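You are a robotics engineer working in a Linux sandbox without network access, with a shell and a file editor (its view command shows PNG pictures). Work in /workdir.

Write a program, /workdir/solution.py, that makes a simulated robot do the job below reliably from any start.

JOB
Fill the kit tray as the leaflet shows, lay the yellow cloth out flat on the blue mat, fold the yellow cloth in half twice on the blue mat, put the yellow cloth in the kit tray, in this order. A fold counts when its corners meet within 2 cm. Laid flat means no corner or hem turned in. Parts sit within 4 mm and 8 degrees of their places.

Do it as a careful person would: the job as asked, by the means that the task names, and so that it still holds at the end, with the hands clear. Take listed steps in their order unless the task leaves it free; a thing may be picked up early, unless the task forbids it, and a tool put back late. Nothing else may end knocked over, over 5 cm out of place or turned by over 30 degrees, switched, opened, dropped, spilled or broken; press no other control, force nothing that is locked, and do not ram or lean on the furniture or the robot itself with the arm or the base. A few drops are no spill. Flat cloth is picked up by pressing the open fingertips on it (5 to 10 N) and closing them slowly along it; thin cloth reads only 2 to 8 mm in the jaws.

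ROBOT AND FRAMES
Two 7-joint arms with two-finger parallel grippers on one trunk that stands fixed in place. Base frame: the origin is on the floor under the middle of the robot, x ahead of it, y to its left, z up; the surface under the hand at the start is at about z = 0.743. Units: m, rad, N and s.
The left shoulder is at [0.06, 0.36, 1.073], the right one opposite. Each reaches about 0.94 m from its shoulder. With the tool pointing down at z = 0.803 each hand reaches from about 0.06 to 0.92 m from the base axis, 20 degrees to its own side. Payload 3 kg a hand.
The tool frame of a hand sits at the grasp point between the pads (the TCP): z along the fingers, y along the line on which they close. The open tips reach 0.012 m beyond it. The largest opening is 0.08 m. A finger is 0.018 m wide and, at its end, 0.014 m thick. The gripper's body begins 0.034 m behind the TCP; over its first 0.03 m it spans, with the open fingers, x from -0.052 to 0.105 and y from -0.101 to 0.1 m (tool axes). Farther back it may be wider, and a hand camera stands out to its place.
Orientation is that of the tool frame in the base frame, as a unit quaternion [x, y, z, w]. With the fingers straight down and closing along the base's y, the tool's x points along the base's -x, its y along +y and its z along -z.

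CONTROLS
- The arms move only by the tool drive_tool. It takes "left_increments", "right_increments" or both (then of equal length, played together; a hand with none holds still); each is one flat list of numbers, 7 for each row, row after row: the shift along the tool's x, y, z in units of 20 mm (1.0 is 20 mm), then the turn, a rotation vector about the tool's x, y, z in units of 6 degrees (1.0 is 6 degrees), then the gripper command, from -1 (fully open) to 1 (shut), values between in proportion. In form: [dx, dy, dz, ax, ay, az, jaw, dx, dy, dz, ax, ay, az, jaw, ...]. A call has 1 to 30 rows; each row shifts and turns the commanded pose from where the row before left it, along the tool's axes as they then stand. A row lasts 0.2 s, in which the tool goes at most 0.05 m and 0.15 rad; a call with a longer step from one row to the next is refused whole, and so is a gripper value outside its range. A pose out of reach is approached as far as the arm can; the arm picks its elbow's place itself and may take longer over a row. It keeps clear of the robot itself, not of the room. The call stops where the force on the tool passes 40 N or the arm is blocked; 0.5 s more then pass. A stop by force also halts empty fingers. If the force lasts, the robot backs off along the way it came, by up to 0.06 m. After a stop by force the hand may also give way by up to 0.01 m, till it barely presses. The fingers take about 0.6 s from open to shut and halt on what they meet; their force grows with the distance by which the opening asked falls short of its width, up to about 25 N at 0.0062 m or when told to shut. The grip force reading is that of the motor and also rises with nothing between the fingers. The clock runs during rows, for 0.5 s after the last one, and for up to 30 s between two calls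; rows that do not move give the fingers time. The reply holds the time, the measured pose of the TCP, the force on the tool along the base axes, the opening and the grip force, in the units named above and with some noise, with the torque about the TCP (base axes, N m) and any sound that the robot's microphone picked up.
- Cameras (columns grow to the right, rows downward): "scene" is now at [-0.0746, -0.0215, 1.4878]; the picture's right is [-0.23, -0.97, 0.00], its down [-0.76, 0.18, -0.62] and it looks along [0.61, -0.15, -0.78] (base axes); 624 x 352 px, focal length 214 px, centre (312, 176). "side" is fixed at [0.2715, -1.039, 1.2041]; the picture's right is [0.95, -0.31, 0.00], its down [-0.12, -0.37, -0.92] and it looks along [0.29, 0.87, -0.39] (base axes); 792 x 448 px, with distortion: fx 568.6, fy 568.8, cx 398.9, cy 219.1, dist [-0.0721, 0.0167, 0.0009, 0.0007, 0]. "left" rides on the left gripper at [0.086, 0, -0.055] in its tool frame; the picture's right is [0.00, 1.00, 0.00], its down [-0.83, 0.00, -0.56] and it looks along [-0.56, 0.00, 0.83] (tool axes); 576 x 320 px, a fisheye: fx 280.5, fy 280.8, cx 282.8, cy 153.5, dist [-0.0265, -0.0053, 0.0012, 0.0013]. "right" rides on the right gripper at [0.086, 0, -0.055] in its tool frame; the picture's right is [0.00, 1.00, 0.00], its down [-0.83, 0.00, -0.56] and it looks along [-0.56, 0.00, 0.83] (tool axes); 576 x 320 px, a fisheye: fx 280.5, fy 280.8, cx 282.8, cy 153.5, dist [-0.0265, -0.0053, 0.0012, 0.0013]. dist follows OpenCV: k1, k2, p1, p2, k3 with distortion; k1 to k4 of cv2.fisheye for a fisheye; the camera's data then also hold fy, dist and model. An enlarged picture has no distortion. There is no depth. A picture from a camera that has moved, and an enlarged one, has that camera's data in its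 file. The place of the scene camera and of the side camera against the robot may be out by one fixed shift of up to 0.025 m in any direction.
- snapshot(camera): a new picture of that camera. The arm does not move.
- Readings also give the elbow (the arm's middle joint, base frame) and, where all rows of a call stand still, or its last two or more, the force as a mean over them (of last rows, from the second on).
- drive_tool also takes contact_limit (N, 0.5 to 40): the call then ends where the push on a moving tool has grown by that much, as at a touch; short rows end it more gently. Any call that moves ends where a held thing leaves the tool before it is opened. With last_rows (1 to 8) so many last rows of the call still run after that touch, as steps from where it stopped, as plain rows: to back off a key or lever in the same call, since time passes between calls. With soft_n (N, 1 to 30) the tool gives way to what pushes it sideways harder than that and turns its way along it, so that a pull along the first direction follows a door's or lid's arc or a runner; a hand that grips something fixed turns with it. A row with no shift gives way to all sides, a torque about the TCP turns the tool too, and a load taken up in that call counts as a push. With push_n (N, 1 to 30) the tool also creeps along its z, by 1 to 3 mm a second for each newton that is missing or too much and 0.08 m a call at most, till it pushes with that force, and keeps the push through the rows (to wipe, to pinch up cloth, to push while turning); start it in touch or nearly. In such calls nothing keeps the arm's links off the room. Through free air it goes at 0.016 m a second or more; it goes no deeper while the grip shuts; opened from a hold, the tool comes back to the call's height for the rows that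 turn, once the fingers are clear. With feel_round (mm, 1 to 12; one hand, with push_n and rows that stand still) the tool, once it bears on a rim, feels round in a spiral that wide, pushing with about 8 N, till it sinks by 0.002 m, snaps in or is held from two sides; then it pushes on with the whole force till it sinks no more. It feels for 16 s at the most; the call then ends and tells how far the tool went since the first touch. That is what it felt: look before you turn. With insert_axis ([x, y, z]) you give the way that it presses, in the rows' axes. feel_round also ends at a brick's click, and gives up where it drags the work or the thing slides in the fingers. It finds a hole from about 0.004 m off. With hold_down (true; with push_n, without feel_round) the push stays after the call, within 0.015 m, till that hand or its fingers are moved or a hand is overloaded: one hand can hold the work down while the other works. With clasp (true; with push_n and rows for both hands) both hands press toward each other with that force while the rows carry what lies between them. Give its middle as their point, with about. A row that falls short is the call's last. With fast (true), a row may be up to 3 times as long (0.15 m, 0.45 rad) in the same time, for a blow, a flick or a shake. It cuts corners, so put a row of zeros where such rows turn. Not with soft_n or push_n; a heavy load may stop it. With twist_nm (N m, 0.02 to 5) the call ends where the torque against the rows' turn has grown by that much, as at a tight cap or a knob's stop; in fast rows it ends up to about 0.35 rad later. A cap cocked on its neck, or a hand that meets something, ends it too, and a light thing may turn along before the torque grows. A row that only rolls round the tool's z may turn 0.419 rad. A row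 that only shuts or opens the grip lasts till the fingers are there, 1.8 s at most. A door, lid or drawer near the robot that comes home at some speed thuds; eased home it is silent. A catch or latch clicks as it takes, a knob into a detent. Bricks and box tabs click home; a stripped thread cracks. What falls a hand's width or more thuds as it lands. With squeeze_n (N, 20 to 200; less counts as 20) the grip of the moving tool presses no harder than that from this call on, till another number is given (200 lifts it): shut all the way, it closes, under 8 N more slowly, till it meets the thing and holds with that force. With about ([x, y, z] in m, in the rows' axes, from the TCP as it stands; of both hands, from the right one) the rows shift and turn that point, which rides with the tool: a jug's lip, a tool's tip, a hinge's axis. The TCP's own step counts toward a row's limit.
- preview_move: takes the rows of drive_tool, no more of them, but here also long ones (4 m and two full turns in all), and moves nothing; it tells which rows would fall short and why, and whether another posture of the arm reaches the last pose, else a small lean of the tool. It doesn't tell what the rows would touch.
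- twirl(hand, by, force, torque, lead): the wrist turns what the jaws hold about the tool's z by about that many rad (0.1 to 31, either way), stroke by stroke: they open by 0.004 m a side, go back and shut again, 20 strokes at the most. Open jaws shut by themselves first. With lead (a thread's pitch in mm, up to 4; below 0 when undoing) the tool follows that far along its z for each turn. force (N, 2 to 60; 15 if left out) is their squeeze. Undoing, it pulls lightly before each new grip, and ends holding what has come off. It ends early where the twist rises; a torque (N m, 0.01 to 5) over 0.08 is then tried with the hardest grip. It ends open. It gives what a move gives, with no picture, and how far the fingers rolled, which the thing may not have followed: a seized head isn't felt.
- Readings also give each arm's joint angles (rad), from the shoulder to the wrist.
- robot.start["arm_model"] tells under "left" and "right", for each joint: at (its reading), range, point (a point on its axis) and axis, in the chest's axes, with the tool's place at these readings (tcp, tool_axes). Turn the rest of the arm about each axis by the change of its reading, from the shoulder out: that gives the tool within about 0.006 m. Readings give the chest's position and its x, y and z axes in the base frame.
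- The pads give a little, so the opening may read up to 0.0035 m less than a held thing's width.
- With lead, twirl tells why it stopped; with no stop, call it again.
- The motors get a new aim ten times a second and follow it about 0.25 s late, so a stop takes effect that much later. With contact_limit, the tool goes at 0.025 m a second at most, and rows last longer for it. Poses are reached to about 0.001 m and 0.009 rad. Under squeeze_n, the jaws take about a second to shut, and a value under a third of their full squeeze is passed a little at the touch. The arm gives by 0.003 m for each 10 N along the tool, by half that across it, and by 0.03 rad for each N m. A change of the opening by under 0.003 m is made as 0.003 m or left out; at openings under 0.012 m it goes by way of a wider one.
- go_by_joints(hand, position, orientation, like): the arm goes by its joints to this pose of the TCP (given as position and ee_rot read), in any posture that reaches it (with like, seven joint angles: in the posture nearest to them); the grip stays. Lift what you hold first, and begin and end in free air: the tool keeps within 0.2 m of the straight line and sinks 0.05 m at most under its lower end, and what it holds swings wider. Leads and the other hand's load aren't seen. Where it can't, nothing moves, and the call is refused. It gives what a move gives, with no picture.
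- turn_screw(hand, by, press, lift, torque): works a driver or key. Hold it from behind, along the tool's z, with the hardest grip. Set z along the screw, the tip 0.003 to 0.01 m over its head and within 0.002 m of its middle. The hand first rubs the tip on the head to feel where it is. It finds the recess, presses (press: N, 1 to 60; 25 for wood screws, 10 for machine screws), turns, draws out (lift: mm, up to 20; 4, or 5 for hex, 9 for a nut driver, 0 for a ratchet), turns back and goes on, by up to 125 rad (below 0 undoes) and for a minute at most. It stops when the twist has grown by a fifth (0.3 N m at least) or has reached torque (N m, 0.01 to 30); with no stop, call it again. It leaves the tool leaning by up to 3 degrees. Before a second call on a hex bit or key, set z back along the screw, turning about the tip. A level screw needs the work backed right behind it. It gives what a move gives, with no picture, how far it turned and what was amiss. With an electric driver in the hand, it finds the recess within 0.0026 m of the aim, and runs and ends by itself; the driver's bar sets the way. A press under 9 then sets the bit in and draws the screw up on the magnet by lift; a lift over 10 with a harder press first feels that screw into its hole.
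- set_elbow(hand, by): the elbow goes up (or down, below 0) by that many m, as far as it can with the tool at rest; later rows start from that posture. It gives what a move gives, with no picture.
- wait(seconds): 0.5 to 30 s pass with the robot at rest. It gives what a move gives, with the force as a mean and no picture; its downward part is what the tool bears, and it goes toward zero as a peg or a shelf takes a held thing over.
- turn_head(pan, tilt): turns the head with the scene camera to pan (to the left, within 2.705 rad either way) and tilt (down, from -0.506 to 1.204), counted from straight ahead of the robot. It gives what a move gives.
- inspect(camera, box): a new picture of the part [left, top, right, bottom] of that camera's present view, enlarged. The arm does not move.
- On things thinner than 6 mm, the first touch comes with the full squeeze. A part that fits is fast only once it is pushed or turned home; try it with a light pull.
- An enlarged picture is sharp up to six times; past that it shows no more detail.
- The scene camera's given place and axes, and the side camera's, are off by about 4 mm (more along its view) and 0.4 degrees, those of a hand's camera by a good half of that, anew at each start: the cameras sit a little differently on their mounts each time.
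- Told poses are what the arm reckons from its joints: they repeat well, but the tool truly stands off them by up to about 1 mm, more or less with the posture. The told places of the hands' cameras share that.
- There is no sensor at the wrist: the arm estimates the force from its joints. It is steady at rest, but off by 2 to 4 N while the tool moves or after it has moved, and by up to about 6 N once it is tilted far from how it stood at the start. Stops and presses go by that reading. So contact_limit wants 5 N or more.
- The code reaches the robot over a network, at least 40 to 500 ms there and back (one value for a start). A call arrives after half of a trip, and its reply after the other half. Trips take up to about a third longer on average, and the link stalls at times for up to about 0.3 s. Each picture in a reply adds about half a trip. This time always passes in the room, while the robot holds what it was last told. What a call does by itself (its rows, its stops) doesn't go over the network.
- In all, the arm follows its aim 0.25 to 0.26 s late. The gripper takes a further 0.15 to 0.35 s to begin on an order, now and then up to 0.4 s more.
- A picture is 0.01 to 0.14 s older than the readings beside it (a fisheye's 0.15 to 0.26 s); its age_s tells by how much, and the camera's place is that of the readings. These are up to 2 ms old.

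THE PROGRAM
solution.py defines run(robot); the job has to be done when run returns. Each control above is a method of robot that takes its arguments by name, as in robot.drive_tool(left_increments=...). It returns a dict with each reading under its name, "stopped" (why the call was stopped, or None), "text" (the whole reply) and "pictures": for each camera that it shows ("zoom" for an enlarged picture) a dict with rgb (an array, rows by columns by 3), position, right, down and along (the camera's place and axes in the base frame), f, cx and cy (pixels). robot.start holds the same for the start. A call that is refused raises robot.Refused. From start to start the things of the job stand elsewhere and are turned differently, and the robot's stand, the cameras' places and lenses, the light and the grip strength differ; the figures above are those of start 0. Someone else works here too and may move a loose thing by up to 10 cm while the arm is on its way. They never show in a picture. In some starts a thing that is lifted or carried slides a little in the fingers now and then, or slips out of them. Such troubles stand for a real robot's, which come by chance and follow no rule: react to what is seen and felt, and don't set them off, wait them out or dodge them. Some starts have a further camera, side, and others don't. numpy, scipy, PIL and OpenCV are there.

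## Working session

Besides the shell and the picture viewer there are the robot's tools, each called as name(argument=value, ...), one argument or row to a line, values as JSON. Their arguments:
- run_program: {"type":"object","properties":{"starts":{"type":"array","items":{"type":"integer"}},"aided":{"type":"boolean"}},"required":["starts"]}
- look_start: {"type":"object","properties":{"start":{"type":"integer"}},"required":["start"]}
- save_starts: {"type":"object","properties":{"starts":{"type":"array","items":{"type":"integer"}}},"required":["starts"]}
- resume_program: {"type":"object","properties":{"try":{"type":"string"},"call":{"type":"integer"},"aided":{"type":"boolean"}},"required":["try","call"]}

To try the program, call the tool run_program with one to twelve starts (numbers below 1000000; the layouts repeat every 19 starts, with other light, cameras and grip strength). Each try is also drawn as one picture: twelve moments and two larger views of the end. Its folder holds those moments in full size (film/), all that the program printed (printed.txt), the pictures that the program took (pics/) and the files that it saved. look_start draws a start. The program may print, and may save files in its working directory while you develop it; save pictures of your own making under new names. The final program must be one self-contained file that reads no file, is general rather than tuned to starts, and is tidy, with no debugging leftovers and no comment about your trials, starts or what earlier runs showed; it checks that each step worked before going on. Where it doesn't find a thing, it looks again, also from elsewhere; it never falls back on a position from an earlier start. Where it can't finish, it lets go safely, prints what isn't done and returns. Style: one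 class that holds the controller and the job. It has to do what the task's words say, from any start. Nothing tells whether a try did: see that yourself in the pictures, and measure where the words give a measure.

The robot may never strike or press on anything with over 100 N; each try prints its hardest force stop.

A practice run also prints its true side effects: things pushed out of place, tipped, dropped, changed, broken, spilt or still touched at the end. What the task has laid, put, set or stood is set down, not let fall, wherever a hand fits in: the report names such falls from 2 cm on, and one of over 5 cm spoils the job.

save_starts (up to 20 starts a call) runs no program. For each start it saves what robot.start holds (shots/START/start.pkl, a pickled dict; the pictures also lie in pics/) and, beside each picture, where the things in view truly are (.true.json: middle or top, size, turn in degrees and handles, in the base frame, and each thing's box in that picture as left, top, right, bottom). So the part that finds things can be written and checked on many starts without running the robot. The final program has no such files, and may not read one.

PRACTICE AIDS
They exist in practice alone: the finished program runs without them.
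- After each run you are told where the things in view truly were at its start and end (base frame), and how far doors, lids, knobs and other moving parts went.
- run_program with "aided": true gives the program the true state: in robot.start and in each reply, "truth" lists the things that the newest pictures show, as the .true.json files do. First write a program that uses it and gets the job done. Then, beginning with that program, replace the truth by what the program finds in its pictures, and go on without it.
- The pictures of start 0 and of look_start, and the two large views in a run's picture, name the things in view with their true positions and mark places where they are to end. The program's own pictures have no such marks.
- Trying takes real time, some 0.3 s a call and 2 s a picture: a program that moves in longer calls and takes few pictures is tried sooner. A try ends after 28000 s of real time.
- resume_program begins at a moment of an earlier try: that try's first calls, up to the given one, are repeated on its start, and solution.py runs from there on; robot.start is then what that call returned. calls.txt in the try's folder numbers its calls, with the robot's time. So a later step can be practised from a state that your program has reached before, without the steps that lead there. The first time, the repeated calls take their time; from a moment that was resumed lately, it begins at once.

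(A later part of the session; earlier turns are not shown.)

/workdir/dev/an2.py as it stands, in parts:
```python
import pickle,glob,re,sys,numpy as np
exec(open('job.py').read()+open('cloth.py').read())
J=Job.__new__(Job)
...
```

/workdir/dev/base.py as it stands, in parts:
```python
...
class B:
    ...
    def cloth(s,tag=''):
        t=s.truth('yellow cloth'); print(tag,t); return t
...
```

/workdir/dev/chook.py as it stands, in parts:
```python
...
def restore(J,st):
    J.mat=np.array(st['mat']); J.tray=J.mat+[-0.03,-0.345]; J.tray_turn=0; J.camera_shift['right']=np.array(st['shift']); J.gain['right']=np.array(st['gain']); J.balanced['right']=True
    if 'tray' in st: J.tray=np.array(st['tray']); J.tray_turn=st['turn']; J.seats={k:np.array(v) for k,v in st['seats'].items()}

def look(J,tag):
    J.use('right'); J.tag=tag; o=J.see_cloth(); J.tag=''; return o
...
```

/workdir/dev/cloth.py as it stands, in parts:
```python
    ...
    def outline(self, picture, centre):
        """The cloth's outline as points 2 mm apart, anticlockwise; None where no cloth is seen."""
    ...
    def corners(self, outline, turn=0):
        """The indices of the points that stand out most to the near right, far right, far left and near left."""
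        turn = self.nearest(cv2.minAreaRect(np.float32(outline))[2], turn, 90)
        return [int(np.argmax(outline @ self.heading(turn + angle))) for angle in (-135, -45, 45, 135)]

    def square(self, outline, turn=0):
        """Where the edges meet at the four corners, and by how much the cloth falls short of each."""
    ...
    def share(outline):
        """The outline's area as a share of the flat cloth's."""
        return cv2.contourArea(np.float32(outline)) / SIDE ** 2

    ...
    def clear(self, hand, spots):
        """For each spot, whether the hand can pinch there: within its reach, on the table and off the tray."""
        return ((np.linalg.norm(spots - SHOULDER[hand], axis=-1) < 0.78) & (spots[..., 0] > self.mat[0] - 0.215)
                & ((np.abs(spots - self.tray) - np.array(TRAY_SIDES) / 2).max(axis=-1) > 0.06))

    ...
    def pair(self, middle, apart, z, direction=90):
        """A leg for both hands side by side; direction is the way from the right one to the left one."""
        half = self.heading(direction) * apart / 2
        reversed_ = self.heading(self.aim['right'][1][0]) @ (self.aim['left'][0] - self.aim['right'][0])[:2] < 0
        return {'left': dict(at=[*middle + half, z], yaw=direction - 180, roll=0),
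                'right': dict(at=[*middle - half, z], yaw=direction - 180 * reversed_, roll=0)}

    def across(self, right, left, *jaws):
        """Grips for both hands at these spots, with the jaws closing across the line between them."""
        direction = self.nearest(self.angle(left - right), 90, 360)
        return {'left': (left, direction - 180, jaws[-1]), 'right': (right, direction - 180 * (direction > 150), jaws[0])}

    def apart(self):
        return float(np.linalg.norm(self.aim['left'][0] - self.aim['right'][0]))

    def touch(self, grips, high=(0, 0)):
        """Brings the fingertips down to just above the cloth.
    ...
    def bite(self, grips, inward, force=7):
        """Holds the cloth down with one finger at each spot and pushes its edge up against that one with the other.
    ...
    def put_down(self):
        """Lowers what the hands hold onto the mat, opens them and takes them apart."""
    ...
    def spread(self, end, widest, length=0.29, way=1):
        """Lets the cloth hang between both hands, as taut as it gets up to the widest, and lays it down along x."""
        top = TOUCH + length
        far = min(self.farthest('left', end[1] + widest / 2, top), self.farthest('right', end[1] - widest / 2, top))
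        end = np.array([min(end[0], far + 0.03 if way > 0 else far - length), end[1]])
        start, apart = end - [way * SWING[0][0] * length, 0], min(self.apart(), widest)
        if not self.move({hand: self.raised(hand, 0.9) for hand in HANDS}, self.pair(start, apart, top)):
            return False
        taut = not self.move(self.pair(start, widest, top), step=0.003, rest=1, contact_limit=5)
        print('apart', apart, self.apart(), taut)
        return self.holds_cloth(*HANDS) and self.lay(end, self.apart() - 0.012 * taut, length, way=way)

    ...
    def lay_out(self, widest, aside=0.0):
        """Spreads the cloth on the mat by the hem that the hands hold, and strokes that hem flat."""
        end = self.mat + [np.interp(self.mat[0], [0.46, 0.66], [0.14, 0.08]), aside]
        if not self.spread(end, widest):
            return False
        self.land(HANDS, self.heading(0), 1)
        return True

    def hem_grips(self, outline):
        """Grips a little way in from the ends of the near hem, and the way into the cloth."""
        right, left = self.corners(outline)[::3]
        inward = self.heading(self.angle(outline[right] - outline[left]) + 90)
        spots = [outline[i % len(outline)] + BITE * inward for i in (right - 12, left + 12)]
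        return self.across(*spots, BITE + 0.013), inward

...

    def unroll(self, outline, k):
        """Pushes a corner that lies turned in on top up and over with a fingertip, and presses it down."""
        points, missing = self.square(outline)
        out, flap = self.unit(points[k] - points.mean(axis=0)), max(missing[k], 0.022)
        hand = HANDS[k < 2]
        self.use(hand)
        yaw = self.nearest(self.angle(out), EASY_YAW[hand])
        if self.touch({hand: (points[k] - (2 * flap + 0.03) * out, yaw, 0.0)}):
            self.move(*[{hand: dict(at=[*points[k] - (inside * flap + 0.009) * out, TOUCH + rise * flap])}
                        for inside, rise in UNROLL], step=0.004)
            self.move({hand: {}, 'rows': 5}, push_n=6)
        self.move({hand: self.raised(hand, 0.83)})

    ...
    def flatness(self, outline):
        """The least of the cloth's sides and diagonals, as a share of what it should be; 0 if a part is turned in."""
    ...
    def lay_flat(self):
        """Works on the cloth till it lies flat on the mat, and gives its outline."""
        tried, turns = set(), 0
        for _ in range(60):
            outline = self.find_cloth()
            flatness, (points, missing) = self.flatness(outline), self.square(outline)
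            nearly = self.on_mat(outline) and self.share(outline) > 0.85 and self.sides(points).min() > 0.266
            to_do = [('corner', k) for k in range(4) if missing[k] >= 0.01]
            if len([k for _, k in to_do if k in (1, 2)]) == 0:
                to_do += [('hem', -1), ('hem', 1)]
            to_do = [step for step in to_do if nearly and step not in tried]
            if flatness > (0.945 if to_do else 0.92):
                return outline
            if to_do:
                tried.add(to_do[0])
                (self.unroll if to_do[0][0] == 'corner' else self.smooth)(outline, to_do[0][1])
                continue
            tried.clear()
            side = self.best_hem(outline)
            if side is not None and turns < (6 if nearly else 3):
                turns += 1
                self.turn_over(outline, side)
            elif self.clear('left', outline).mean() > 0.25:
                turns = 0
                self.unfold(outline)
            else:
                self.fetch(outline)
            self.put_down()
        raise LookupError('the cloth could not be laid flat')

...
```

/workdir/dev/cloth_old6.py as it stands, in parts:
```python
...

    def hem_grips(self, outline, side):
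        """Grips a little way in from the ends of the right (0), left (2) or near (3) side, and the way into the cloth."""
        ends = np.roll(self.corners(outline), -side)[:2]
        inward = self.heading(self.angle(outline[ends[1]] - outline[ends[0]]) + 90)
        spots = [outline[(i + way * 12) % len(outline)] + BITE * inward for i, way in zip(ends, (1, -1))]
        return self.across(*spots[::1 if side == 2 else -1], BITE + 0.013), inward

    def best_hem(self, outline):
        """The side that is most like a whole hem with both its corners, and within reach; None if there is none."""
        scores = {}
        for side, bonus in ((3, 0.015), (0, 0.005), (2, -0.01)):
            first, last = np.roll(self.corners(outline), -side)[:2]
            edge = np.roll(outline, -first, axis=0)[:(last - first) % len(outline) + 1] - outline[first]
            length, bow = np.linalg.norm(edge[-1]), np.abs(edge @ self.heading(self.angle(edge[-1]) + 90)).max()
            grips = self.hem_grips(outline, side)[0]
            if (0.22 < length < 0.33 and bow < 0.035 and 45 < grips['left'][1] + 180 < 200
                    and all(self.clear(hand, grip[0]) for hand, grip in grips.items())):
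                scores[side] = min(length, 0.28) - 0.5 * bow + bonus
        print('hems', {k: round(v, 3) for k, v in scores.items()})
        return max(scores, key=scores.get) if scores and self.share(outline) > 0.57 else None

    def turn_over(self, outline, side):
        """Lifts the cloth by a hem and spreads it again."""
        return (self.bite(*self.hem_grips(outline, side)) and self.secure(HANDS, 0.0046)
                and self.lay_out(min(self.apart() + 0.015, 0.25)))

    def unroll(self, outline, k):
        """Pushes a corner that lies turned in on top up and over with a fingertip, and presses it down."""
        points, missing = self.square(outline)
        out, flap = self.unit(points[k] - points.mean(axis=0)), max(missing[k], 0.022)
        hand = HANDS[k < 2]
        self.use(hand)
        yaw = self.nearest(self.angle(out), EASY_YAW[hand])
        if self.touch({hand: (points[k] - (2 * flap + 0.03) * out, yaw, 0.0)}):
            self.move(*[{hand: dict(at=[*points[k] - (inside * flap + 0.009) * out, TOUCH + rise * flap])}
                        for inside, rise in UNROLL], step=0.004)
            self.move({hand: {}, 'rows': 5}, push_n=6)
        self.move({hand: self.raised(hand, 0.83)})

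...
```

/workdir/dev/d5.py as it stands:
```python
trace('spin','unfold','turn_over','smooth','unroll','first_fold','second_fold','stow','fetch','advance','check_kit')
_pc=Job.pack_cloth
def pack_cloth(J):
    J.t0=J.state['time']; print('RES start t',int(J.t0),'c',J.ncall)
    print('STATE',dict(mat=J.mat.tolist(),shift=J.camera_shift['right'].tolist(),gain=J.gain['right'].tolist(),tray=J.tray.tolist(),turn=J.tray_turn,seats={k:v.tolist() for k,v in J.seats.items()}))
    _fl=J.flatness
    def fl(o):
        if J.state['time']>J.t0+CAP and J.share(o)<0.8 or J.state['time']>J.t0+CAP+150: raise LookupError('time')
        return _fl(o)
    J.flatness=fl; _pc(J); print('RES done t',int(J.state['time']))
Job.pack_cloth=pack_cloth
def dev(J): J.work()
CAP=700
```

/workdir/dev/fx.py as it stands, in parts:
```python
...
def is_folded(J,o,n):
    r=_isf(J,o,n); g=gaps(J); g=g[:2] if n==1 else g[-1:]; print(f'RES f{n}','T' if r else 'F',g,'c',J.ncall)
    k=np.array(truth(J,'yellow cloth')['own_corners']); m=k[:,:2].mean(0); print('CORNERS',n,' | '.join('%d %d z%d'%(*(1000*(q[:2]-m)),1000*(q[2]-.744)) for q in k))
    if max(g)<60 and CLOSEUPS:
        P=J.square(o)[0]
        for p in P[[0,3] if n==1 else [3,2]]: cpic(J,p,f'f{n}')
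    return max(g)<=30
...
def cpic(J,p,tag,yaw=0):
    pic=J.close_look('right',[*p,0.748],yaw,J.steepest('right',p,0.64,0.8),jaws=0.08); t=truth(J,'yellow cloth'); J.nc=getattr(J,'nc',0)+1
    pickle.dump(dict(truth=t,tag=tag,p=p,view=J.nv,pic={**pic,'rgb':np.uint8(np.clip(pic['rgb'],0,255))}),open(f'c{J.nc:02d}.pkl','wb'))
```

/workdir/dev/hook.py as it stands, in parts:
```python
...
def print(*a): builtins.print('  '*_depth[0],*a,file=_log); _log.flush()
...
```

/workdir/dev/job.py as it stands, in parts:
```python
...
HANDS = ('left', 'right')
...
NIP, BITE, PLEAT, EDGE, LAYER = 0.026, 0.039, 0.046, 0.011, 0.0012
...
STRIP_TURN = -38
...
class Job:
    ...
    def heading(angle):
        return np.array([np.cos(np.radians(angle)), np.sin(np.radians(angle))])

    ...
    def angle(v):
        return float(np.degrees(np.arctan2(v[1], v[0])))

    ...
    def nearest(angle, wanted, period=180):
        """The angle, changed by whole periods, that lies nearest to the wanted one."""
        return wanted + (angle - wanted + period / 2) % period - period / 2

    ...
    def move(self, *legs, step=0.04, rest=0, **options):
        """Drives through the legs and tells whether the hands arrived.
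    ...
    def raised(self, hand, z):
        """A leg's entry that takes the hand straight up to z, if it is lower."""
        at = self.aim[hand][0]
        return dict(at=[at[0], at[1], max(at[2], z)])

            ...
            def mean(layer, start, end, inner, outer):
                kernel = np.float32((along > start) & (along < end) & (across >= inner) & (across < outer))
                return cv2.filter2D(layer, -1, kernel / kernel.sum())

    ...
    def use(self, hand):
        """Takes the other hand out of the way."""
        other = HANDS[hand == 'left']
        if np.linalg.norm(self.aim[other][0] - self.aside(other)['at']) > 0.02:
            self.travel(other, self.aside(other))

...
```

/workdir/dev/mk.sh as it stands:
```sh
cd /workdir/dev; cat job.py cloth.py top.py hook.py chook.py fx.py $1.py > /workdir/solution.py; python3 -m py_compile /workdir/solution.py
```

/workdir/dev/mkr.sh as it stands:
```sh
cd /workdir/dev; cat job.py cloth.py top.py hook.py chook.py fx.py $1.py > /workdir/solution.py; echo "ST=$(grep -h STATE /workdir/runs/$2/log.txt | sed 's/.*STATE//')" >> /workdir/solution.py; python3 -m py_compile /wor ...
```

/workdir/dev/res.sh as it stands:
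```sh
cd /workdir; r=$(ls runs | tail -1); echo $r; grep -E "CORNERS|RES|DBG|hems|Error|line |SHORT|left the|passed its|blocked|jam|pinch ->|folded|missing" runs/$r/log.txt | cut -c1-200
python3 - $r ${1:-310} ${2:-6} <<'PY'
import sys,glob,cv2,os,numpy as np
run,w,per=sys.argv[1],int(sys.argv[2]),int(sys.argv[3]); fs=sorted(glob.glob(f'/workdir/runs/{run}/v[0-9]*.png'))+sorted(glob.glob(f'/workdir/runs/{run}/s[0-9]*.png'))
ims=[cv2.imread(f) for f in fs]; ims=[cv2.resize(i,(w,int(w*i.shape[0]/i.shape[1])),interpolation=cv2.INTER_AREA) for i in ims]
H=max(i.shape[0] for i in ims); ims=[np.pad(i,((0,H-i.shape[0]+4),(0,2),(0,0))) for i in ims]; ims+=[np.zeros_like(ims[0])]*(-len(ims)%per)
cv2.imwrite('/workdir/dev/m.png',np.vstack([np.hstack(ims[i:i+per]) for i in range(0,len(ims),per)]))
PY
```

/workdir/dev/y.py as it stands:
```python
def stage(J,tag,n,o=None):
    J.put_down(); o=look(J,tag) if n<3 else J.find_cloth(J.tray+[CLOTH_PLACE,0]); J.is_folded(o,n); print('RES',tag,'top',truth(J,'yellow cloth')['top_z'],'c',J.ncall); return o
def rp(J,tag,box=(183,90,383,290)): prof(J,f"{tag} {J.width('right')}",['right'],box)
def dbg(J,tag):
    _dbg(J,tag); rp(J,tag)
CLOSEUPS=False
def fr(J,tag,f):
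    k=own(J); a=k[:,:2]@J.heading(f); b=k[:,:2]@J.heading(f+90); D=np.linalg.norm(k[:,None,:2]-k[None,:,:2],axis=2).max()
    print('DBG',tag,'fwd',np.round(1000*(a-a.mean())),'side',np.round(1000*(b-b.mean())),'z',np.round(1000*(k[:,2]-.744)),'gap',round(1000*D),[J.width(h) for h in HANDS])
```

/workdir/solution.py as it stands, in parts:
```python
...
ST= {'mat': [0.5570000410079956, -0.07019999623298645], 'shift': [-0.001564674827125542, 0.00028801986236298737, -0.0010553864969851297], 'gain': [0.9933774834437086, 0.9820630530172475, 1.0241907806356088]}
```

```bash
cd /workdir; grep -h "^end t" runs/104_start*/log.txt runs/096_start*/log.txt; ls -la --time-style=full-iso runs/104_start*/log.txt | awk '{print $7,$9}'; cd dev; python3 - <<'E'
s=open('cloth.py').read()
a=s.index('    def hem_grips'); b=s.index('    def unroll')
s=s[:a]+'''    def hem_grips(self, outline, side):
        """Grips a little way in from the ends of a side (right, far, left, near), and the way into the cloth."""
        left, right = np.roll(self.corners(outline), -side)[:2]
        inward = self.heading(self.angle(outline[right] - outline[left]) + 90)
        spots = [outline[i % len(outline)] + BITE * inward for i in (right - 12, left + 12)]
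        return self.across(*spots, BITE + 0.013), inward

    def hem_in_reach(self, outline, side):
        grips, inward = self.hem_grips(outline, side)
        return abs(self.angle(inward)) < 53 and all(self.clear(hand, grip[0]) for hand, grip in grips.items())

    def best_hem(self, outline):
        """The side that is most like a whole hem with both its corners, or None."""
        scores = {}
        for side in range(4):
            first, last = np.roll(self.corners(outline), -side)[:2]
            edge = np.roll(outline, -first, axis=0)[:(last - first) % len(outline) + 1] - outline[first]
            length, bow = np.linalg.norm(edge[-1]), np.abs(edge @ self.heading(self.angle(edge[-1]) + 90)).max()
            if 0.22 < length < 0.33 and bow < 0.035:
                scores[side] = min(length, 0.28) - 0.5 * bow + 0.02 * self.hem_in_reach(outline, side) - 0.01 * (side == 1)
        print('hems', {k: round(float(v), 3) for k, v in scores.items()})
        return max(scores, key=scores.get) if scores and self.share(outline) > 0.57 else None

    def spin(self, outline, side):
        """Presses on the middle of the cloth and slides it round on the mat till that side is the near one."""
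        turn = -self.angle(self.hem_grips(outline, side)[1])
        self.use('right')
        if self.touch({'right': (outline.mean(axis=0), 30 - turn / 2, 0.08)}):
            middle = self.mat + [np.interp(self.mat[0], [0.46, 0.66], [0.03, -0.01]), 0.01]
            self.move({'right': {}, 'rows': 4},
                      {'right': dict(at=[*middle, self.aim['right'][0][2]], yaw=30 + turn / 2)}, step=0.01, push_n=5)
        self.move({'right': self.raised('right', 0.83)})

    def turn_over(self, outline, side):
        """Lifts the cloth by a hem and spreads it again."""
        return self.bite(*self.hem_grips(outline, side)) and self.lay_out(min(self.apart() + 0.015, 0.25))

'''+s[b:]
s=s.replace('''            if side is not None and turns < (6 if nearly else 3):
                turns += 1
                self.turn_over(outline, side)
''','''            if side is not None and turns < (8 if self.share(outline) > 0.78 else 4):
                turns += 1
                (self.turn_over if self.hem_in_reach(outline, side) else self.spin)(outline, side)
''')
s=s.replace('''        if not self.move({hand: self.raised(hand, 0.9) for hand in HANDS}, self.pair(start, apart, top)):
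            return False
''','''        left = self.aim['left'][0][:2]
        direction = self.nearest(self.angle(left - self.aim['right'][0][:2]), 90, 360)
        rise = [self.pair(left - self.apart() / 2 * self.heading(turn), self.apart(), z, turn)
                for turn, z in zip(np.linspace(direction, min(direction, 105), 4), (0.78, 0.81, 0.85, 0.9))]
        if not self.move(*rise, self.pair(start, apart, top)):
            return False
''')
open('cloth.py','w').write(s)
E
grep -n "def pair" -A8 cloth.py
```

```text
04:40:32.885565357 runs/104_start50/log.txt
04:17:55.872821831 runs/104_start51/log.txt
04:32:26.104782750 runs/104_start52/log.txt
04:30:35.268787727 runs/104_start53/log.txt
04:27:00.772797360 runs/104_start54/log.txt
04:19:19.848818060 runs/104_start55/log.txt
04:21:35.452811970 runs/104_start56/log.txt
04:20:57.744813663 runs/104_start57/log.txt
04:29:44.472790009 runs/104_start58/log.txt
04:28:15.780793992 runs/104_start59/log.txt
04:34:55.196776054 runs/104_start60/log.txt
04:18:55.892819136 runs/104_start64/log.txt
98:    def pair(self, middle, apart, z, direction=90):
99-        """A leg for both hands side by side; direction is the way from the right one to the left one."""
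100-        half = self.heading(direction) * apart / 2
101-        reversed_ = self.heading(self.aim['right'][1][0]) @ (self.aim['left'][0] - self.aim['right'][0])[:2] < 0
102-        return {'left': dict(at=[*middle + half, z], yaw=direction - 180, roll=0),
103-                'right': dict(at=[*middle - half, z], yaw=direction - 180 * reversed_, roll=0)}
104-
105-    def across(self, right, left, *jaws):
106-        """Grips for both hands at these spots, with the jaws closing across the line between them."""
```

```bash
cd /workdir; for r in 104 096; do for d in runs/${r}_start*; do echo "${d##*/} $(tail -1 $d/calls.txt) | $(stat -c %y $d/log.txt | cut -c12-19) $(stat -c %y $d/o01.pkl 2>/dev/null | cut -c12-19)"; done; done; grep -h "end t" runs/104_start*/log.txt runs/096_start*/log.txt
```

```text
104_start50 389 916.1 s inspect | 04:40:32 04:08:48
104_start51 134 334.4 s inspect | 04:17:55 04:08:39
104_start52 307 732.4 s inspect | 04:32:26 04:08:32
104_start53 298 757.8 s inspect | 04:30:35 04:08:37
104_start54 260 625.2 s inspect | 04:27:00 04:10:02
104_start55 149 365.6 s inspect | 04:19:19 04:08:42
104_start56 165 415.0 s inspect | 04:21:35 04:09:32
104_start57 187 448.6 s inspect | 04:20:57 04:09:46
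104_start58 269 681.5 s inspect | 04:29:44 04:09:56
104_start59 251 600.6 s inspect | 04:28:15 04:09:56
104_start60 293 843.3 s inspect | 04:34:55 04:09:57
104_start64 144 372.1 s inspect | 04:18:55 04:08:37
096_start38 468 1038.3 s go_by_joints | 03:19:09 02:54:54
096_start39 530 1234.4 s go_by_joints | 03:20:16 02:55:06
096_start40 425 1048.2 s go_by_joints | 03:16:48 02:54:55
096_start41 368 832.6 s go_by_joints | 03:09:27 02:55:20
096_start42 470 1037.5 s go_by_joints | 03:18:21 02:53:39
096_start43 470 1047.0 s go_by_joints | 03:16:41 02:55:11
096_start44 482 1015.2 s go_by_joints | 03:17:36 02:54:52
096_start45 439 973.6 s go_by_joints | 03:16:43 02:54:13
096_start46 474 1019.2 s go_by_joints | 03:16:17 02:53:34
096_start47 287 503.2 s go_by_joints | 02:57:38 
096_start48 446 981.6 s go_by_joints | 03:15:00 02:54:14
096_start49 567 1231.6 s go_by_joints | 03:20:26 02:56:18
 end t 916.0 calls 389 real 2003
 end t 334.3 calls 134 real 645
 end t 732.3 calls 307 real 1517
 end t 757.6 calls 298 real 1405
 end t 625.0 calls 260 real 1107
 end t 365.5 calls 149 real 724
 end t 414.8 calls 165 real 802
 end t 448.5 calls 187 real 754
 end t 681.4 calls 269 real 1270
 end t 600.5 calls 251 real 1190
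 end t 842.8 calls 293 real 1593
 end t 371.9 calls 144 real 705
 end t 1038.3 calls 468 real 1698
 end t 1234.4 calls 530 real 1813
 end t 1048.2 calls 425 real 1544
 end t 832.6 calls 368 real 1110
 end t 1037.5 calls 470 real 1700
 end t 1047.0 calls 470 real 1592
 end t 1015.2 calls 482 real 1607
 end t 973.6 calls 439 real 1554
 end t 1019.2 calls 474 real 1579
 end t 503.2 calls 287 real 456
 end t 981.6 calls 446 real 1488
 end t 1231.6 calls 567 real 1785
```

```bash
cd /workdir/dev; python3 - <<'E'
s=open('fx.py').read()
s=s.replace('''        P=J.square(o)[0]
        for p in P[[0,3] if n==1 else [3,2]]: cpic(J,p,f'f{n}')''','''        P=J.square(o,STRIP_TURN if n<3 else -90)[0]
        for p in P[[0,1] if n==1 else [0]]: cpic(J,p,f'f{n}')''')
open('fx.py','w').write(s)
E
sed -i 's/^CAP=700/CAP=1000/' d5.py; cp y.py d4.py; cat >> d4.py <<'E'
CLOSEUPS=True
def dev(J):
    restore(J,ST); o=look(J,'flat'); J.best_hem(o); J.spin(o,2); o=look(J,'spun'); s=J.best_hem(o); print('RES',s,J.hem_in_reach(o,s),J.angle(J.hem_grips(o,s)[1])); J.turn_over(o,s); J.put_down(); o=look(J,'turned'); J.flatness(o); J.is_folded(o,1); cpic(J,o[0],'x')
E
sh mkr.sh d4 104_start51
```

```text
(no output)
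```

resume_program(
  try="104_start51",
  call=117,
  aided=true,
)

```text
start 51: the program ran to its end; ended at 356 s after 28 calls; force stops 0; side effects: none; picture: runs/127_start51/film.png
truly, at the start (base frame, m): green service fuse middle [0.515, 0.286, 0.765], turned -145.0 degrees; red service fuse middle [0.492, 0.34, 0.765], turned 35.0 degrees; blue service fuse middle [0.385, 0.276, 0.765], turned 121.0 degrees; yellow service fuse middle [0.453, 0.168, 0.765], turned 53.0 degrees; purple tape roll middle [0.441, 0.429, 0.749], turned -129.0 degrees; yellow cloth middle [0.649, 0.293, 0.757], its own corners [[0.666, 0.39, 0.741], [0.646, 0.3, 0.741], [0.603, 0.157, 0.741], [0.578, 0.321, 0.742]], 26% lying open; blue mat top [0.56, -0.07, 0.743], turned -90.0 degrees; kit tray top [0.49, -0.415, 0.744], turned -90.0 degrees
truly, at the end (base frame, m): green service fuse middle [0.558, 0.608, 0.765], turned 135.0 degrees; red service fuse middle [0.502, 0.61, 0.765], turned -20.0 degrees; blue service fuse middle [0.439, 0.609, 0.765], turned 46.0 degrees; yellow service fuse middle [0.381, 0.609, 0.765], turned -16.0 degrees; purple tape roll middle [0.627, 0.608, 0.749], turned 131.0 degrees; yellow cloth middle [0.581, -0.046, 0.744], its own corners [[0.712, -0.207, 0.749], [0.739, 0.075, 0.744], [0.454, 0.12, 0.744], [0.418, -0.174, 0.744]], 99% lying open; blue mat top [0.56, -0.07, 0.743], turned -90.0 degrees; kit tray top [0.49, -0.415, 0.744], turned -90.0 degrees; kit tray middle [0.53, -0.415, 0.76], turned -90.0 degrees
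```

```bash
cd /workdir/dev; sh res.sh 330 5
```

```text
127_start51
 hems {0: 0.279, 1: 0.268, 2: 0.277, 3: 0.299}
 hems {0: 0.278, 2: 0.276, 3: 0.272}
 RES 0 False 66.21110622641935
 pinch -> True [0.002, 0.0045]
 missing [-1.  0.  3.  3.] sides [290. 276. 281. 289.] [395. 408.]
 folded 1 0.2941 0.2948 0.96 [-1.  0.  3.  3.] [285. 287. 278. 292.]
 RES f1 F [283, 288] c 26
 CORNERS 1 131 -160 z5 | 158 121 z0 | -126 166 z0 | -162 -127 z0
```

View /workdir/dev/m.png

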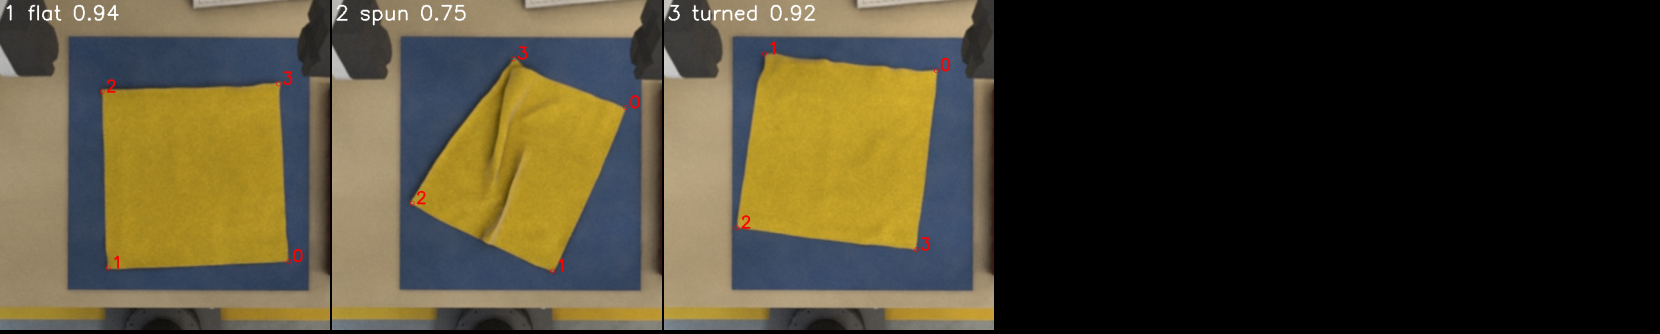

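```bash
cd /workdir/dev; python3 - <<'E'
s=open('cloth.py').read()
s=s.replace("abs(self.angle(inward)) < 53","abs(self.angle(inward)) < 67")
s=s.replace('''        """Lifts the cloth by a hem and spreads it again."""
        return self.bite(*self.hem_grips(outline, side)) and self.lay_out(min(self.apart() + 0.015, 0.25))
''','''        """Lifts the cloth by a hem and spreads it again; where the hands cannot take that hem, it is brought round."""
        if self.hem_in_reach(outline, side) and self.bite(*self.hem_grips(outline, side)):
            self.lay_out(min(self.apart() + 0.015, 0.25))
        else:
            self.put_down()
            self.spin(outline, side)
''')
s=s.replace("(self.turn_over if self.hem_in_reach(outline, side) else self.spin)(outline, side)","self.turn_over(outline, side)")
open('cloth.py','w').write(s)
E
sh mk.sh d5; python3 -m pyflakes /workdir/solution.py 2>&1 | head
```

```text
python3.13: No module named pyflakes
```

run_program(
  starts=[65,66,67,68,69,70,71,72,73,74,75,76],
  aided=true,
)

```text
start 65: the program ran to its end; ended at 1338 s after 592 calls; force stops 0; side effects: none; picture: runs/128_start65/film.png
truly, at the start (base frame, m): green service fuse middle [0.429, 0.2, 0.765], turned -178.0 degrees; red service fuse middle [0.506, 0.205, 0.765], turned 51.0 degrees; blue service fuse middle [0.575, 0.167, 0.765], turned -175.0 degrees; yellow service fuse middle [0.635, 0.261, 0.765], turned 157.0 degrees; purple tape roll middle [0.47, 0.314, 0.749], turned 4.0 degrees; yellow cloth middle [0.723, 0.226, 0.756], its own corners [[0.746, 0.328, 0.741], [0.72, 0.239, 0.74], [0.667, 0.092, 0.741], [0.643, 0.248, 0.76]], 26% lying open; blue mat top [0.61, -0.12, 0.743], turned -90.0 degrees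; kit tray top [0.54, -0.465, 0.744], turned -90.0 degrees; kit tray middle [0.58, -0.465, 0.76], turned -90.0 degrees; service kit leaflet middle [1.003, -0.366, 0.873], turned -90.0 degrees
truly, at the end (base frame, m): green service fuse middle [0.69, -0.379, 0.769], turned -165.0 degrees; red service fuse middle [0.691, -0.413, 0.769], turned 89.0 degrees; blue service fuse middle [0.69, -0.446, 0.769], turned 179.0 degrees; yellow service fuse middle [0.691, -0.481, 0.769], turned -166.0 degrees; purple tape roll middle [0.689, -0.538, 0.771], turned 41.0 degrees; yellow cloth middle [0.569, -0.06, 0.756], its own corners [[0.497, -0.079, 0.748], [0.566, -0.099, 0.745], [0.541, 0.028, 0.744], [0.516, -0.155, 0.754]], 28% lying open; blue mat top [0.61, -0.12, 0.743], turned -90.0 degrees; kit tray top [0.54, -0.466, 0.744], turned -90.0 degrees; kit tray middle [0.58, -0.466, 0.76], turned -90.0 degrees

start 66: the program ran to its end; ended at 1493 s after 661 calls; force stops 0; side effects: none; picture: runs/128_start66/film.png
truly, at the start (base frame, m): green service fuse middle [0.479, 0.261, 0.765], turned -166.0 degrees; red service fuse middle [0.541, 0.485, 0.765], turned -65.0 degrees; blue service fuse middle [0.476, 0.374, 0.765], turned -56.0 degrees; yellow service fuse middle [0.426, 0.331, 0.765], turned 90.0 degrees; purple tape roll middle [0.379, 0.45, 0.749], turned 112.0 degrees; yellow cloth middle [0.679, 0.313, 0.76], its own corners [[0.693, 0.427, 0.741], [0.664, 0.343, 0.741], [0.627, 0.194, 0.744], [0.613, 0.242, 0.741]], 22% lying open; blue mat top [0.56, 0.03, 0.743], turned -90.0 degrees; kit tray top [0.49, -0.315, 0.744], turned -90.0 degrees; kit tray middle [0.53, -0.315, 0.76], turned -90.0 degrees
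truly, at the end (base frame, m): green service fuse middle [0.641, -0.228, 0.769], turned -145.0 degrees; red service fuse middle [0.641, -0.262, 0.769], turned -45.0 degrees; blue service fuse middle [0.641, -0.295, 0.769], turned -36.0 degrees; yellow service fuse middle [0.641, -0.33, 0.769], turned 111.0 degrees; purple tape roll middle [0.639, -0.387, 0.771], turned 134.0 degrees; yellow cloth middle [0.578, 0.011, 0.745], its own corners [[0.704, 0.177, 0.747], [0.731, -0.098, 0.763], [0.459, -0.16, 0.744], [0.431, 0.12, 0.754]], 94% lying open; blue mat top [0.56, 0.03, 0.743], turned -90.0 degrees; kit tray top [0.49, -0.315, 0.744], turned -90.0 degrees; kit tray middle [0.53, -0.315, 0.76], turned -90.0 degrees

start 67: the program ran to its end; ended at 972 s after 489 calls; force stops 0; side effects: none; picture: runs/128_start67/film.png
truly, at the start (base frame, m): green service fuse middle [0.42, 0.114, 0.765], turned -169.0 degrees; red service fuse middle [0.494, 0.118, 0.765], turned -69.0 degrees; blue service fuse middle [0.36, 0.104, 0.765], turned -143.0 degrees; yellow service fuse middle [0.509, 0.246, 0.765], turned 9.0 degrees; purple tape roll middle [0.554, 0.319, 0.749], turned -132.0 degrees; yellow cloth middle [0.697, 0.123, 0.76], its own corners [[0.746, 0.229, 0.741], [0.689, 0.155, 0.741], [0.588, 0.03, 0.744], [0.736, 0.145, 0.788]], 23% lying open; blue mat top [0.56, -0.17, 0.743], turned -90.0 degrees; kit tray top [0.49, -0.515, 0.744], turned -90.0 degrees; kit tray middle [0.53, -0.515, 0.76], turned -90.0 degrees
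truly, at the end (base frame, m): green service fuse middle [0.639, -0.428, 0.769], turned -152.0 degrees; red service fuse middle [0.64, -0.461, 0.769], turned -27.0 degrees; blue service fuse middle [0.639, -0.494, 0.769], turned -101.0 degrees; yellow service fuse middle [0.639, -0.53, 0.769], turned 45.0 degrees; purple tape roll middle [0.64, -0.587, 0.771], turned -101.0 degrees; yellow cloth middle [0.492, -0.499, 0.747], its own corners [[0.43, -0.424, 0.748], [0.429, -0.425, 0.748], [0.435, -0.431, 0.77], [0.427, -0.424, 0.749]], 26% lying open; blue mat top [0.56, -0.17, 0.743], turned -90.0 degrees; kit tray top [0.49, -0.515, 0.744], turned -90.0 degrees; kit tray middle [0.53, -0.515, 0.76], turned -90.0 degrees

start 68: the program ran to its end; ended at 1368 s after 619 calls; force stops 1, the hardest at 40 N; side effects: none; picture: runs/128_start68/film.png
truly, at the start (base frame, m): green service fuse middle [0.496, 0.135, 0.765], turned 11.0 degrees; red service fuse middle [0.49, 0.221, 0.765], turned 76.0 degrees; blue service fuse middle [0.354, 0.121, 0.765], turned 103.0 degrees; yellow service fuse middle [0.403, 0.11, 0.765], turned -31.0 degrees; purple tape roll middle [0.518, 0.352, 0.749], turned 127.0 degrees; yellow cloth middle [0.636, 0.165, 0.758], its own corners [[0.682, 0.262, 0.741], [0.64, 0.187, 0.741], [0.57, 0.045, 0.744], [0.554, 0.148, 0.741]], 22% lying open; blue mat top [0.56, -0.12, 0.743], turned -90.0 degrees; kit tray top [0.49, -0.465, 0.744], turned -90.0 degrees; kit tray middle [0.53, -0.465, 0.76], turned -90.0 degrees; service kit leaflet middle [0.881, -0.418, 0.873], turned -93.0 degrees
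truly, at the end (base frame, m): green service fuse middle [0.642, -0.375, 0.769], turned 43.0 degrees; red service fuse middle [0.643, -0.407, 0.769], turned 106.0 degrees; blue service fuse middle [0.642, -0.443, 0.769], turned 54.0 degrees; yellow service fuse middle [0.642, -0.477, 0.769], turned 55.0 degrees; purple tape roll middle [0.641, -0.535, 0.771], turned 157.0 degrees; yellow cloth middle [0.635, -0.126, 0.748], its own corners [[0.639, -0.074, 0.76], [0.521, 0.005, 0.747], [0.561, -0.282, 0.75], [0.635, -0.259, 0.756]], 57% lying open; blue mat top [0.56, -0.12, 0.743], turned -90.0 degrees; kit tray top [0.491, -0.463, 0.744], turned -90.0 degrees; kit tray middle [0.531, -0.463, 0.76], turned -90.0 degrees

start 69: the program ran to its end; ended at 499 s after 244 calls; force stops 0; side effects: none; picture: runs/128_start69/film.png
truly, at the start (base frame, m): green service fuse middle [0.69, 0.303, 0.765], turned 58.0 degrees; red service fuse middle [0.561, 0.197, 0.765], turned 121.0 degrees; blue service fuse middle [0.441, 0.405, 0.765], turned -136.0 degrees; yellow service fuse middle [0.658, 0.201, 0.765], turned 131.0 degrees; purple tape roll middle [0.482, 0.228, 0.749], turned 173.0 degrees; yellow cloth middle [0.737, 0.304, 0.759], its own corners [[0.769, 0.417, 0.741], [0.735, 0.335, 0.741], [0.662, 0.188, 0.74], [0.707, 0.302, 0.778]], 22% lying open; blue mat top [0.66, -0.07, 0.743], turned -90.0 degrees; kit tray top [0.59, -0.415, 0.744], turned -90.0 degrees
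truly, at the end (base frame, m): green service fuse middle [0.69, 0.303, 0.765], turned 58.0 degrees; red service fuse middle [0.561, 0.197, 0.765], turned 120.0 degrees; blue service fuse middle [0.441, 0.405, 0.765], turned -136.0 degrees; yellow service fuse middle [0.584, 0.188, 0.751], turned 131.0 degrees; purple tape roll middle [0.482, 0.228, 0.749], turned 173.0 degrees; yellow cloth middle [0.737, 0.304, 0.759], its own corners [[0.769, 0.417, 0.741], [0.735, 0.335, 0.741], [0.661, 0.189, 0.741], [0.707, 0.302, 0.778]], 22% lying open; blue mat top [0.66, -0.07, 0.743], turned -90.0 degrees; kit tray top [0.59, -0.415, 0.744], turned -90.0 degrees; kit tray middle [0.63, -0.415, 0.76], turned -90.0 degrees

start 70: the program ran to its end; ended at 1599 s after 700 calls; force stops 1, the hardest at 40 N; side effects: none; picture: runs/128_start70/film.png
truly, at the start (base frame, m): green service fuse middle [0.515, 0.286, 0.765], turned -145.0 degrees; red service fuse middle [0.492, 0.34, 0.765], turned 35.0 degrees; blue service fuse middle [0.385, 0.276, 0.765], turned 121.0 degrees; yellow service fuse middle [0.453, 0.168, 0.765], turned 53.0 degrees; purple tape roll middle [0.441, 0.429, 0.749], turned -129.0 degrees; yellow cloth middle [0.649, 0.293, 0.757], its own corners [[0.666, 0.39, 0.741], [0.646, 0.3, 0.741], [0.603, 0.157, 0.741], [0.578, 0.321, 0.742]], 26% lying open; blue mat top [0.56, -0.07, 0.743], turned -90.0 degrees; kit tray top [0.49, -0.415, 0.744], turned -90.0 degrees; kit tray middle [0.53, -0.415, 0.76], turned -90.0 degrees
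truly, at the end (base frame, m): green service fuse middle [0.633, -0.328, 0.769], turned -118.0 degrees; red service fuse middle [0.633, -0.361, 0.769], turned 67.0 degrees; blue service fuse middle [0.634, -0.397, 0.769], turned 130.0 degrees; yellow service fuse middle [0.634, -0.43, 0.769], turned 70.0 degrees; purple tape roll middle [0.634, -0.487, 0.771], turned -104.0 degrees; yellow cloth middle [0.528, -0.015, 0.753], its own corners [[0.516, -0.118, 0.751], [0.475, -0.086, 0.748], [0.52, -0.055, 0.744], [0.571, -0.095, 0.744]], 29% lying open; blue mat top [0.56, -0.07, 0.743], turned -90.0 degrees; kit tray top [0.483, -0.416, 0.744], turned -90.0 degrees; kit tray middle [0.523, -0.416, 0.76], turned -90.0 degrees

start 71: the program ran to its end; ended at 1386 s after 622 calls; force stops 9, the hardest at 40 N; side effects: none; picture: runs/128_start71/film.png
truly, at the start (base frame, m): green service fuse middle [0.336, 0.154, 0.765], turned 149.0 degrees; red service fuse middle [0.286, 0.209, 0.765], turned -110.0 degrees; blue service fuse middle [0.436, 0.285, 0.765], turned -32.0 degrees; yellow service fuse middle [0.267, 0.127, 0.765], turned 150.0 degrees; purple tape roll middle [0.411, 0.202, 0.749], turned -94.0 degrees; yellow cloth middle [0.585, 0.233, 0.759], its own corners [[0.637, 0.33, 0.741], [0.594, 0.263, 0.74], [0.512, 0.119, 0.741], [0.492, 0.223, 0.741]], 24% lying open; blue mat top [0.46, -0.12, 0.743], turned -90.0 degrees; kit tray top [0.39, -0.465, 0.744], turned -90.0 degrees; service kit leaflet middle [0.838, -0.326, 0.873], turned -79.0 degrees; kit tray middle [0.43, -0.465, 0.76], turned -90.0 degrees
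truly, at the end (base frame, m): green service fuse middle [0.541, -0.378, 0.769], turned 158.0 degrees; red service fuse middle [0.541, -0.411, 0.769], turned -105.0 degrees; blue service fuse middle [0.541, -0.445, 0.769], turned -9.0 degrees; yellow service fuse middle [0.54, -0.48, 0.769], turned 173.0 degrees; purple tape roll middle [0.54, -0.537, 0.771], turned -82.0 degrees; yellow cloth middle [0.428, 0.0, 0.759], its own corners [[0.411, -0.071, 0.744], [0.391, -0.004, 0.744], [0.412, -0.092, 0.744], [0.418, -0.078, 0.744]], 18% lying open; blue mat top [0.46, -0.12, 0.743], turned -90.0 degrees; kit tray top [0.39, -0.465, 0.744], turned -90.0 degrees; kit tray middle [0.43, -0.465, 0.76], turned -90.0 degrees

start 72: the program ran to its end; ended at 1364 s after 610 calls; force stops 0; side effects: none; picture: runs/128_start72/film.png
truly, at the start (base frame, m): green service fuse middle [0.674, 0.309, 0.765], turned 35.0 degrees; red service fuse middle [0.527, 0.264, 0.765], turned 65.0 degrees; blue service fuse middle [0.563, 0.342, 0.765], turned -23.0 degrees; yellow service fuse middle [0.568, 0.479, 0.765], turned -172.0 degrees; purple tape roll middle [0.603, 0.266, 0.749], turned -117.0 degrees; yellow cloth middle [0.792, 0.292, 0.759], its own corners [[0.838, 0.385, 0.741], [0.802, 0.308, 0.74], [0.694, 0.208, 0.741], [0.843, 0.267, 0.741]], 22% lying open; blue mat top [0.66, -0.02, 0.743], turned -90.0 degrees; kit tray top [0.59, -0.365, 0.744], turned -90.0 degrees; kit tray middle [0.63, -0.365, 0.76], turned -90.0 degrees; service kit leaflet middle [1.04, -0.174, 0.873], turned -76.0 degrees
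truly, at the end (base frame, m): green service fuse middle [0.741, -0.277, 0.769], turned 66.0 degrees; red service fuse middle [0.74, -0.31, 0.769], turned 95.0 degrees; blue service fuse middle [0.74, -0.345, 0.769], turned 8.0 degrees; yellow service fuse middle [0.739, -0.378, 0.769], turned -142.0 degrees; purple tape roll middle [0.739, -0.435, 0.771], turned -87.0 degrees; yellow cloth middle [0.619, -0.005, 0.746], its own corners [[0.476, 0.077, 0.744], [0.478, 0.046, 0.76], [0.67, -0.163, 0.747], [0.662, -0.152, 0.744]], 52% lying open; blue mat top [0.66, -0.02, 0.743], turned -90.0 degrees; kit tray top [0.59, -0.365, 0.744], turned -90.0 degrees; kit tray middle [0.63, -0.365, 0.76], turned -90.0 degrees

start 73: the program ran to its end; ended at 1491 s after 612 calls; force stops 1, the hardest at 40 N; side effects: none; picture: runs/128_start73/film.png
truly, at the start (base frame, m): green service fuse middle [0.522, 0.247, 0.765], turned 8.0 degrees; red service fuse middle [0.546, 0.289, 0.765], turned 177.0 degrees; blue service fuse middle [0.462, 0.262, 0.765], turned 171.0 degrees; yellow service fuse middle [0.413, 0.237, 0.765], turned -166.0 degrees; purple tape roll middle [0.472, 0.363, 0.749], turned 141.0 degrees; yellow cloth middle [0.732, 0.346, 0.756], its own corners [[0.754, 0.438, 0.741], [0.71, 0.356, 0.741], [0.652, 0.242, 0.741], [0.678, 0.28, 0.777]], 20% lying open; blue mat top [0.61, -0.02, 0.743], turned -90.0 degrees; kit tray top [0.54, -0.365, 0.744], turned -90.0 degrees
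truly, at the end (base frame, m): green service fuse middle [0.69, -0.279, 0.769], turned -46.0 degrees; red service fuse middle [0.69, -0.313, 0.769], turned 124.0 degrees; blue service fuse middle [0.69, -0.346, 0.769], turned 118.0 degrees; yellow service fuse middle [0.69, -0.381, 0.769], turned -118.0 degrees; purple tape roll middle [0.69, -0.437, 0.771], turned 87.0 degrees; yellow cloth middle [0.578, 0.025, 0.749], its own corners [[0.481, -0.003, 0.744], [0.53, 0.054, 0.744], [0.49, 0.056, 0.752], [0.484, 0.0, 0.745]], 29% lying open; blue mat top [0.61, -0.02, 0.743], turned -90.0 degrees; kit tray top [0.54, -0.366, 0.744], turned -90.0 degrees; kit tray middle [0.58, -0.366, 0.76], turned -90.0 degrees

start 74: the program ran to its end; ended at 1439 s after 629 calls; force stops 5, the hardest at 40 N; side effects: none; picture: runs/128_start74/film.png
truly, at the start (base frame, m): green service fuse middle [0.419, 0.115, 0.765], turned 167.0 degrees; red service fuse middle [0.306, 0.157, 0.765], turned -94.0 degrees; blue service fuse middle [0.479, 0.327, 0.765], turned -166.0 degrees; yellow service fuse middle [0.286, 0.219, 0.765], turned 103.0 degrees; purple tape roll middle [0.36, 0.225, 0.749], turned -71.0 degrees; yellow cloth middle [0.539, 0.237, 0.759], its own corners [[0.542, 0.339, 0.741], [0.524, 0.254, 0.741], [0.486, 0.104, 0.753], [0.591, 0.218, 0.741]], 21% lying open; blue mat top [0.46, -0.12, 0.743], turned -90.0 degrees; kit tray top [0.39, -0.465, 0.744], turned -90.0 degrees; service kit leaflet middle [0.833, -0.389, 0.873], turned -98.0 degrees
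truly, at the end (base frame, m): green service fuse middle [0.54, -0.378, 0.769], turned -166.0 degrees; red service fuse middle [0.54, -0.412, 0.769], turned -88.0 degrees; blue service fuse middle [0.539, -0.445, 0.769], turned -143.0 degrees; yellow service fuse middle [0.54, -0.48, 0.769], turned 104.0 degrees; purple tape roll middle [0.54, -0.537, 0.771], turned -43.0 degrees; yellow cloth middle [0.466, 0.287, 0.75], its own corners [[0.477, 0.4, 0.745], [0.418, 0.206, 0.745], [0.399, 0.212, 0.75], [0.479, 0.377, 0.776]], 27% lying open; blue mat top [0.46, -0.12, 0.743], turned -90.0 degrees; kit tray top [0.39, -0.465, 0.744], turned -90.0 degrees; kit tray middle [0.43, -0.465, 0.76], turned -90.0 degrees

start 75: the program ran to its end; ended at 1322 s after 604 calls; force stops 0; side effects: none; picture: runs/128_start75/film.png
truly, at the start (base frame, m): green service fuse middle [0.559, 0.381, 0.765], turned 142.0 degrees; red service fuse middle [0.501, 0.335, 0.765], turned -7.0 degrees; blue service fuse middle [0.427, 0.222, 0.765], turned 41.0 degrees; yellow service fuse middle [0.606, 0.239, 0.765], turned 105.0 degrees; purple tape roll middle [0.495, 0.274, 0.749], turned -87.0 degrees; yellow cloth middle [0.727, 0.315, 0.757], its own corners [[0.724, 0.417, 0.741], [0.691, 0.339, 0.741], [0.688, 0.187, 0.741], [0.652, 0.282, 0.749]], 24% lying open; blue mat top [0.61, -0.02, 0.743], turned -90.0 degrees; kit tray top [0.54, -0.365, 0.744], turned -90.0 degrees; kit tray middle [0.58, -0.365, 0.76], turned -90.0 degrees; service kit leaflet middle [0.92, -0.243, 0.873], turned -108.0 degrees
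truly, at the end (base frame, m): green service fuse middle [0.69, -0.277, 0.769], turned 169.0 degrees; red service fuse middle [0.69, -0.312, 0.769], turned 20.0 degrees; blue service fuse middle [0.69, -0.344, 0.769], turned 53.0 degrees; yellow service fuse middle [0.691, -0.379, 0.769], turned 132.0 degrees; purple tape roll middle [0.69, -0.436, 0.771], turned -61.0 degrees; yellow cloth middle [0.625, -0.014, 0.748], its own corners [[0.505, 0.13, 0.749], [0.486, -0.155, 0.744], [0.764, -0.114, 0.744], [0.725, 0.076, 0.755]], 77% lying open; blue mat top [0.61, -0.02, 0.743], turned -90.0 degrees; kit tray top [0.54, -0.366, 0.744], turned -90.0 degrees; kit tray middle [0.58, -0.365, 0.76], turned -90.0 degrees

start 76: the program ran to its end; ended at 1486 s after 648 calls; force stops 0; side effects: none; picture: runs/128_start76/film.png
truly, at the start (base frame, m): green service fuse middle [0.41, 0.199, 0.765], turned 63.0 degrees; red service fuse middle [0.522, 0.177, 0.765], turned 118.0 degrees; blue service fuse middle [0.424, 0.317, 0.765], turned -141.0 degrees; yellow service fuse middle [0.505, 0.12, 0.765], turned -28.0 degrees; purple tape roll middle [0.525, 0.256, 0.749], turned 45.0 degrees; yellow cloth middle [0.716, 0.13, 0.76], its own corners [[0.717, 0.244, 0.742], [0.683, 0.173, 0.741], [0.669, -0.004, 0.744], [0.754, 0.129, 0.755]], 22% lying open; blue mat top [0.61, -0.12, 0.743], turned -90.0 degrees; kit tray top [0.54, -0.465, 0.744], turned -90.0 degrees; kit tray middle [0.58, -0.465, 0.76], turned -90.0 degrees
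truly, at the end (base frame, m): green service fuse middle [0.689, -0.376, 0.769], turned 66.0 degrees; red service fuse middle [0.69, -0.411, 0.769], turned 138.0 degrees; blue service fuse middle [0.689, -0.444, 0.769], turned -106.0 degrees; yellow service fuse middle [0.689, -0.478, 0.769], turned -5.0 degrees; purple tape roll middle [0.688, -0.535, 0.771], turned 78.0 degrees; yellow cloth middle [0.588, -0.068, 0.75], its own corners [[0.49, -0.102, 0.752], [0.528, -0.023, 0.759], [0.53, 0.036, 0.755], [0.511, -0.104, 0.745]], 33% lying open; blue mat top [0.61, -0.12, 0.743], turned -90.0 degrees; kit tray top [0.54, -0.464, 0.744], turned -90.0 degrees; kit tray middle [0.58, -0.465, 0.76], turned -90.0 degrees
```

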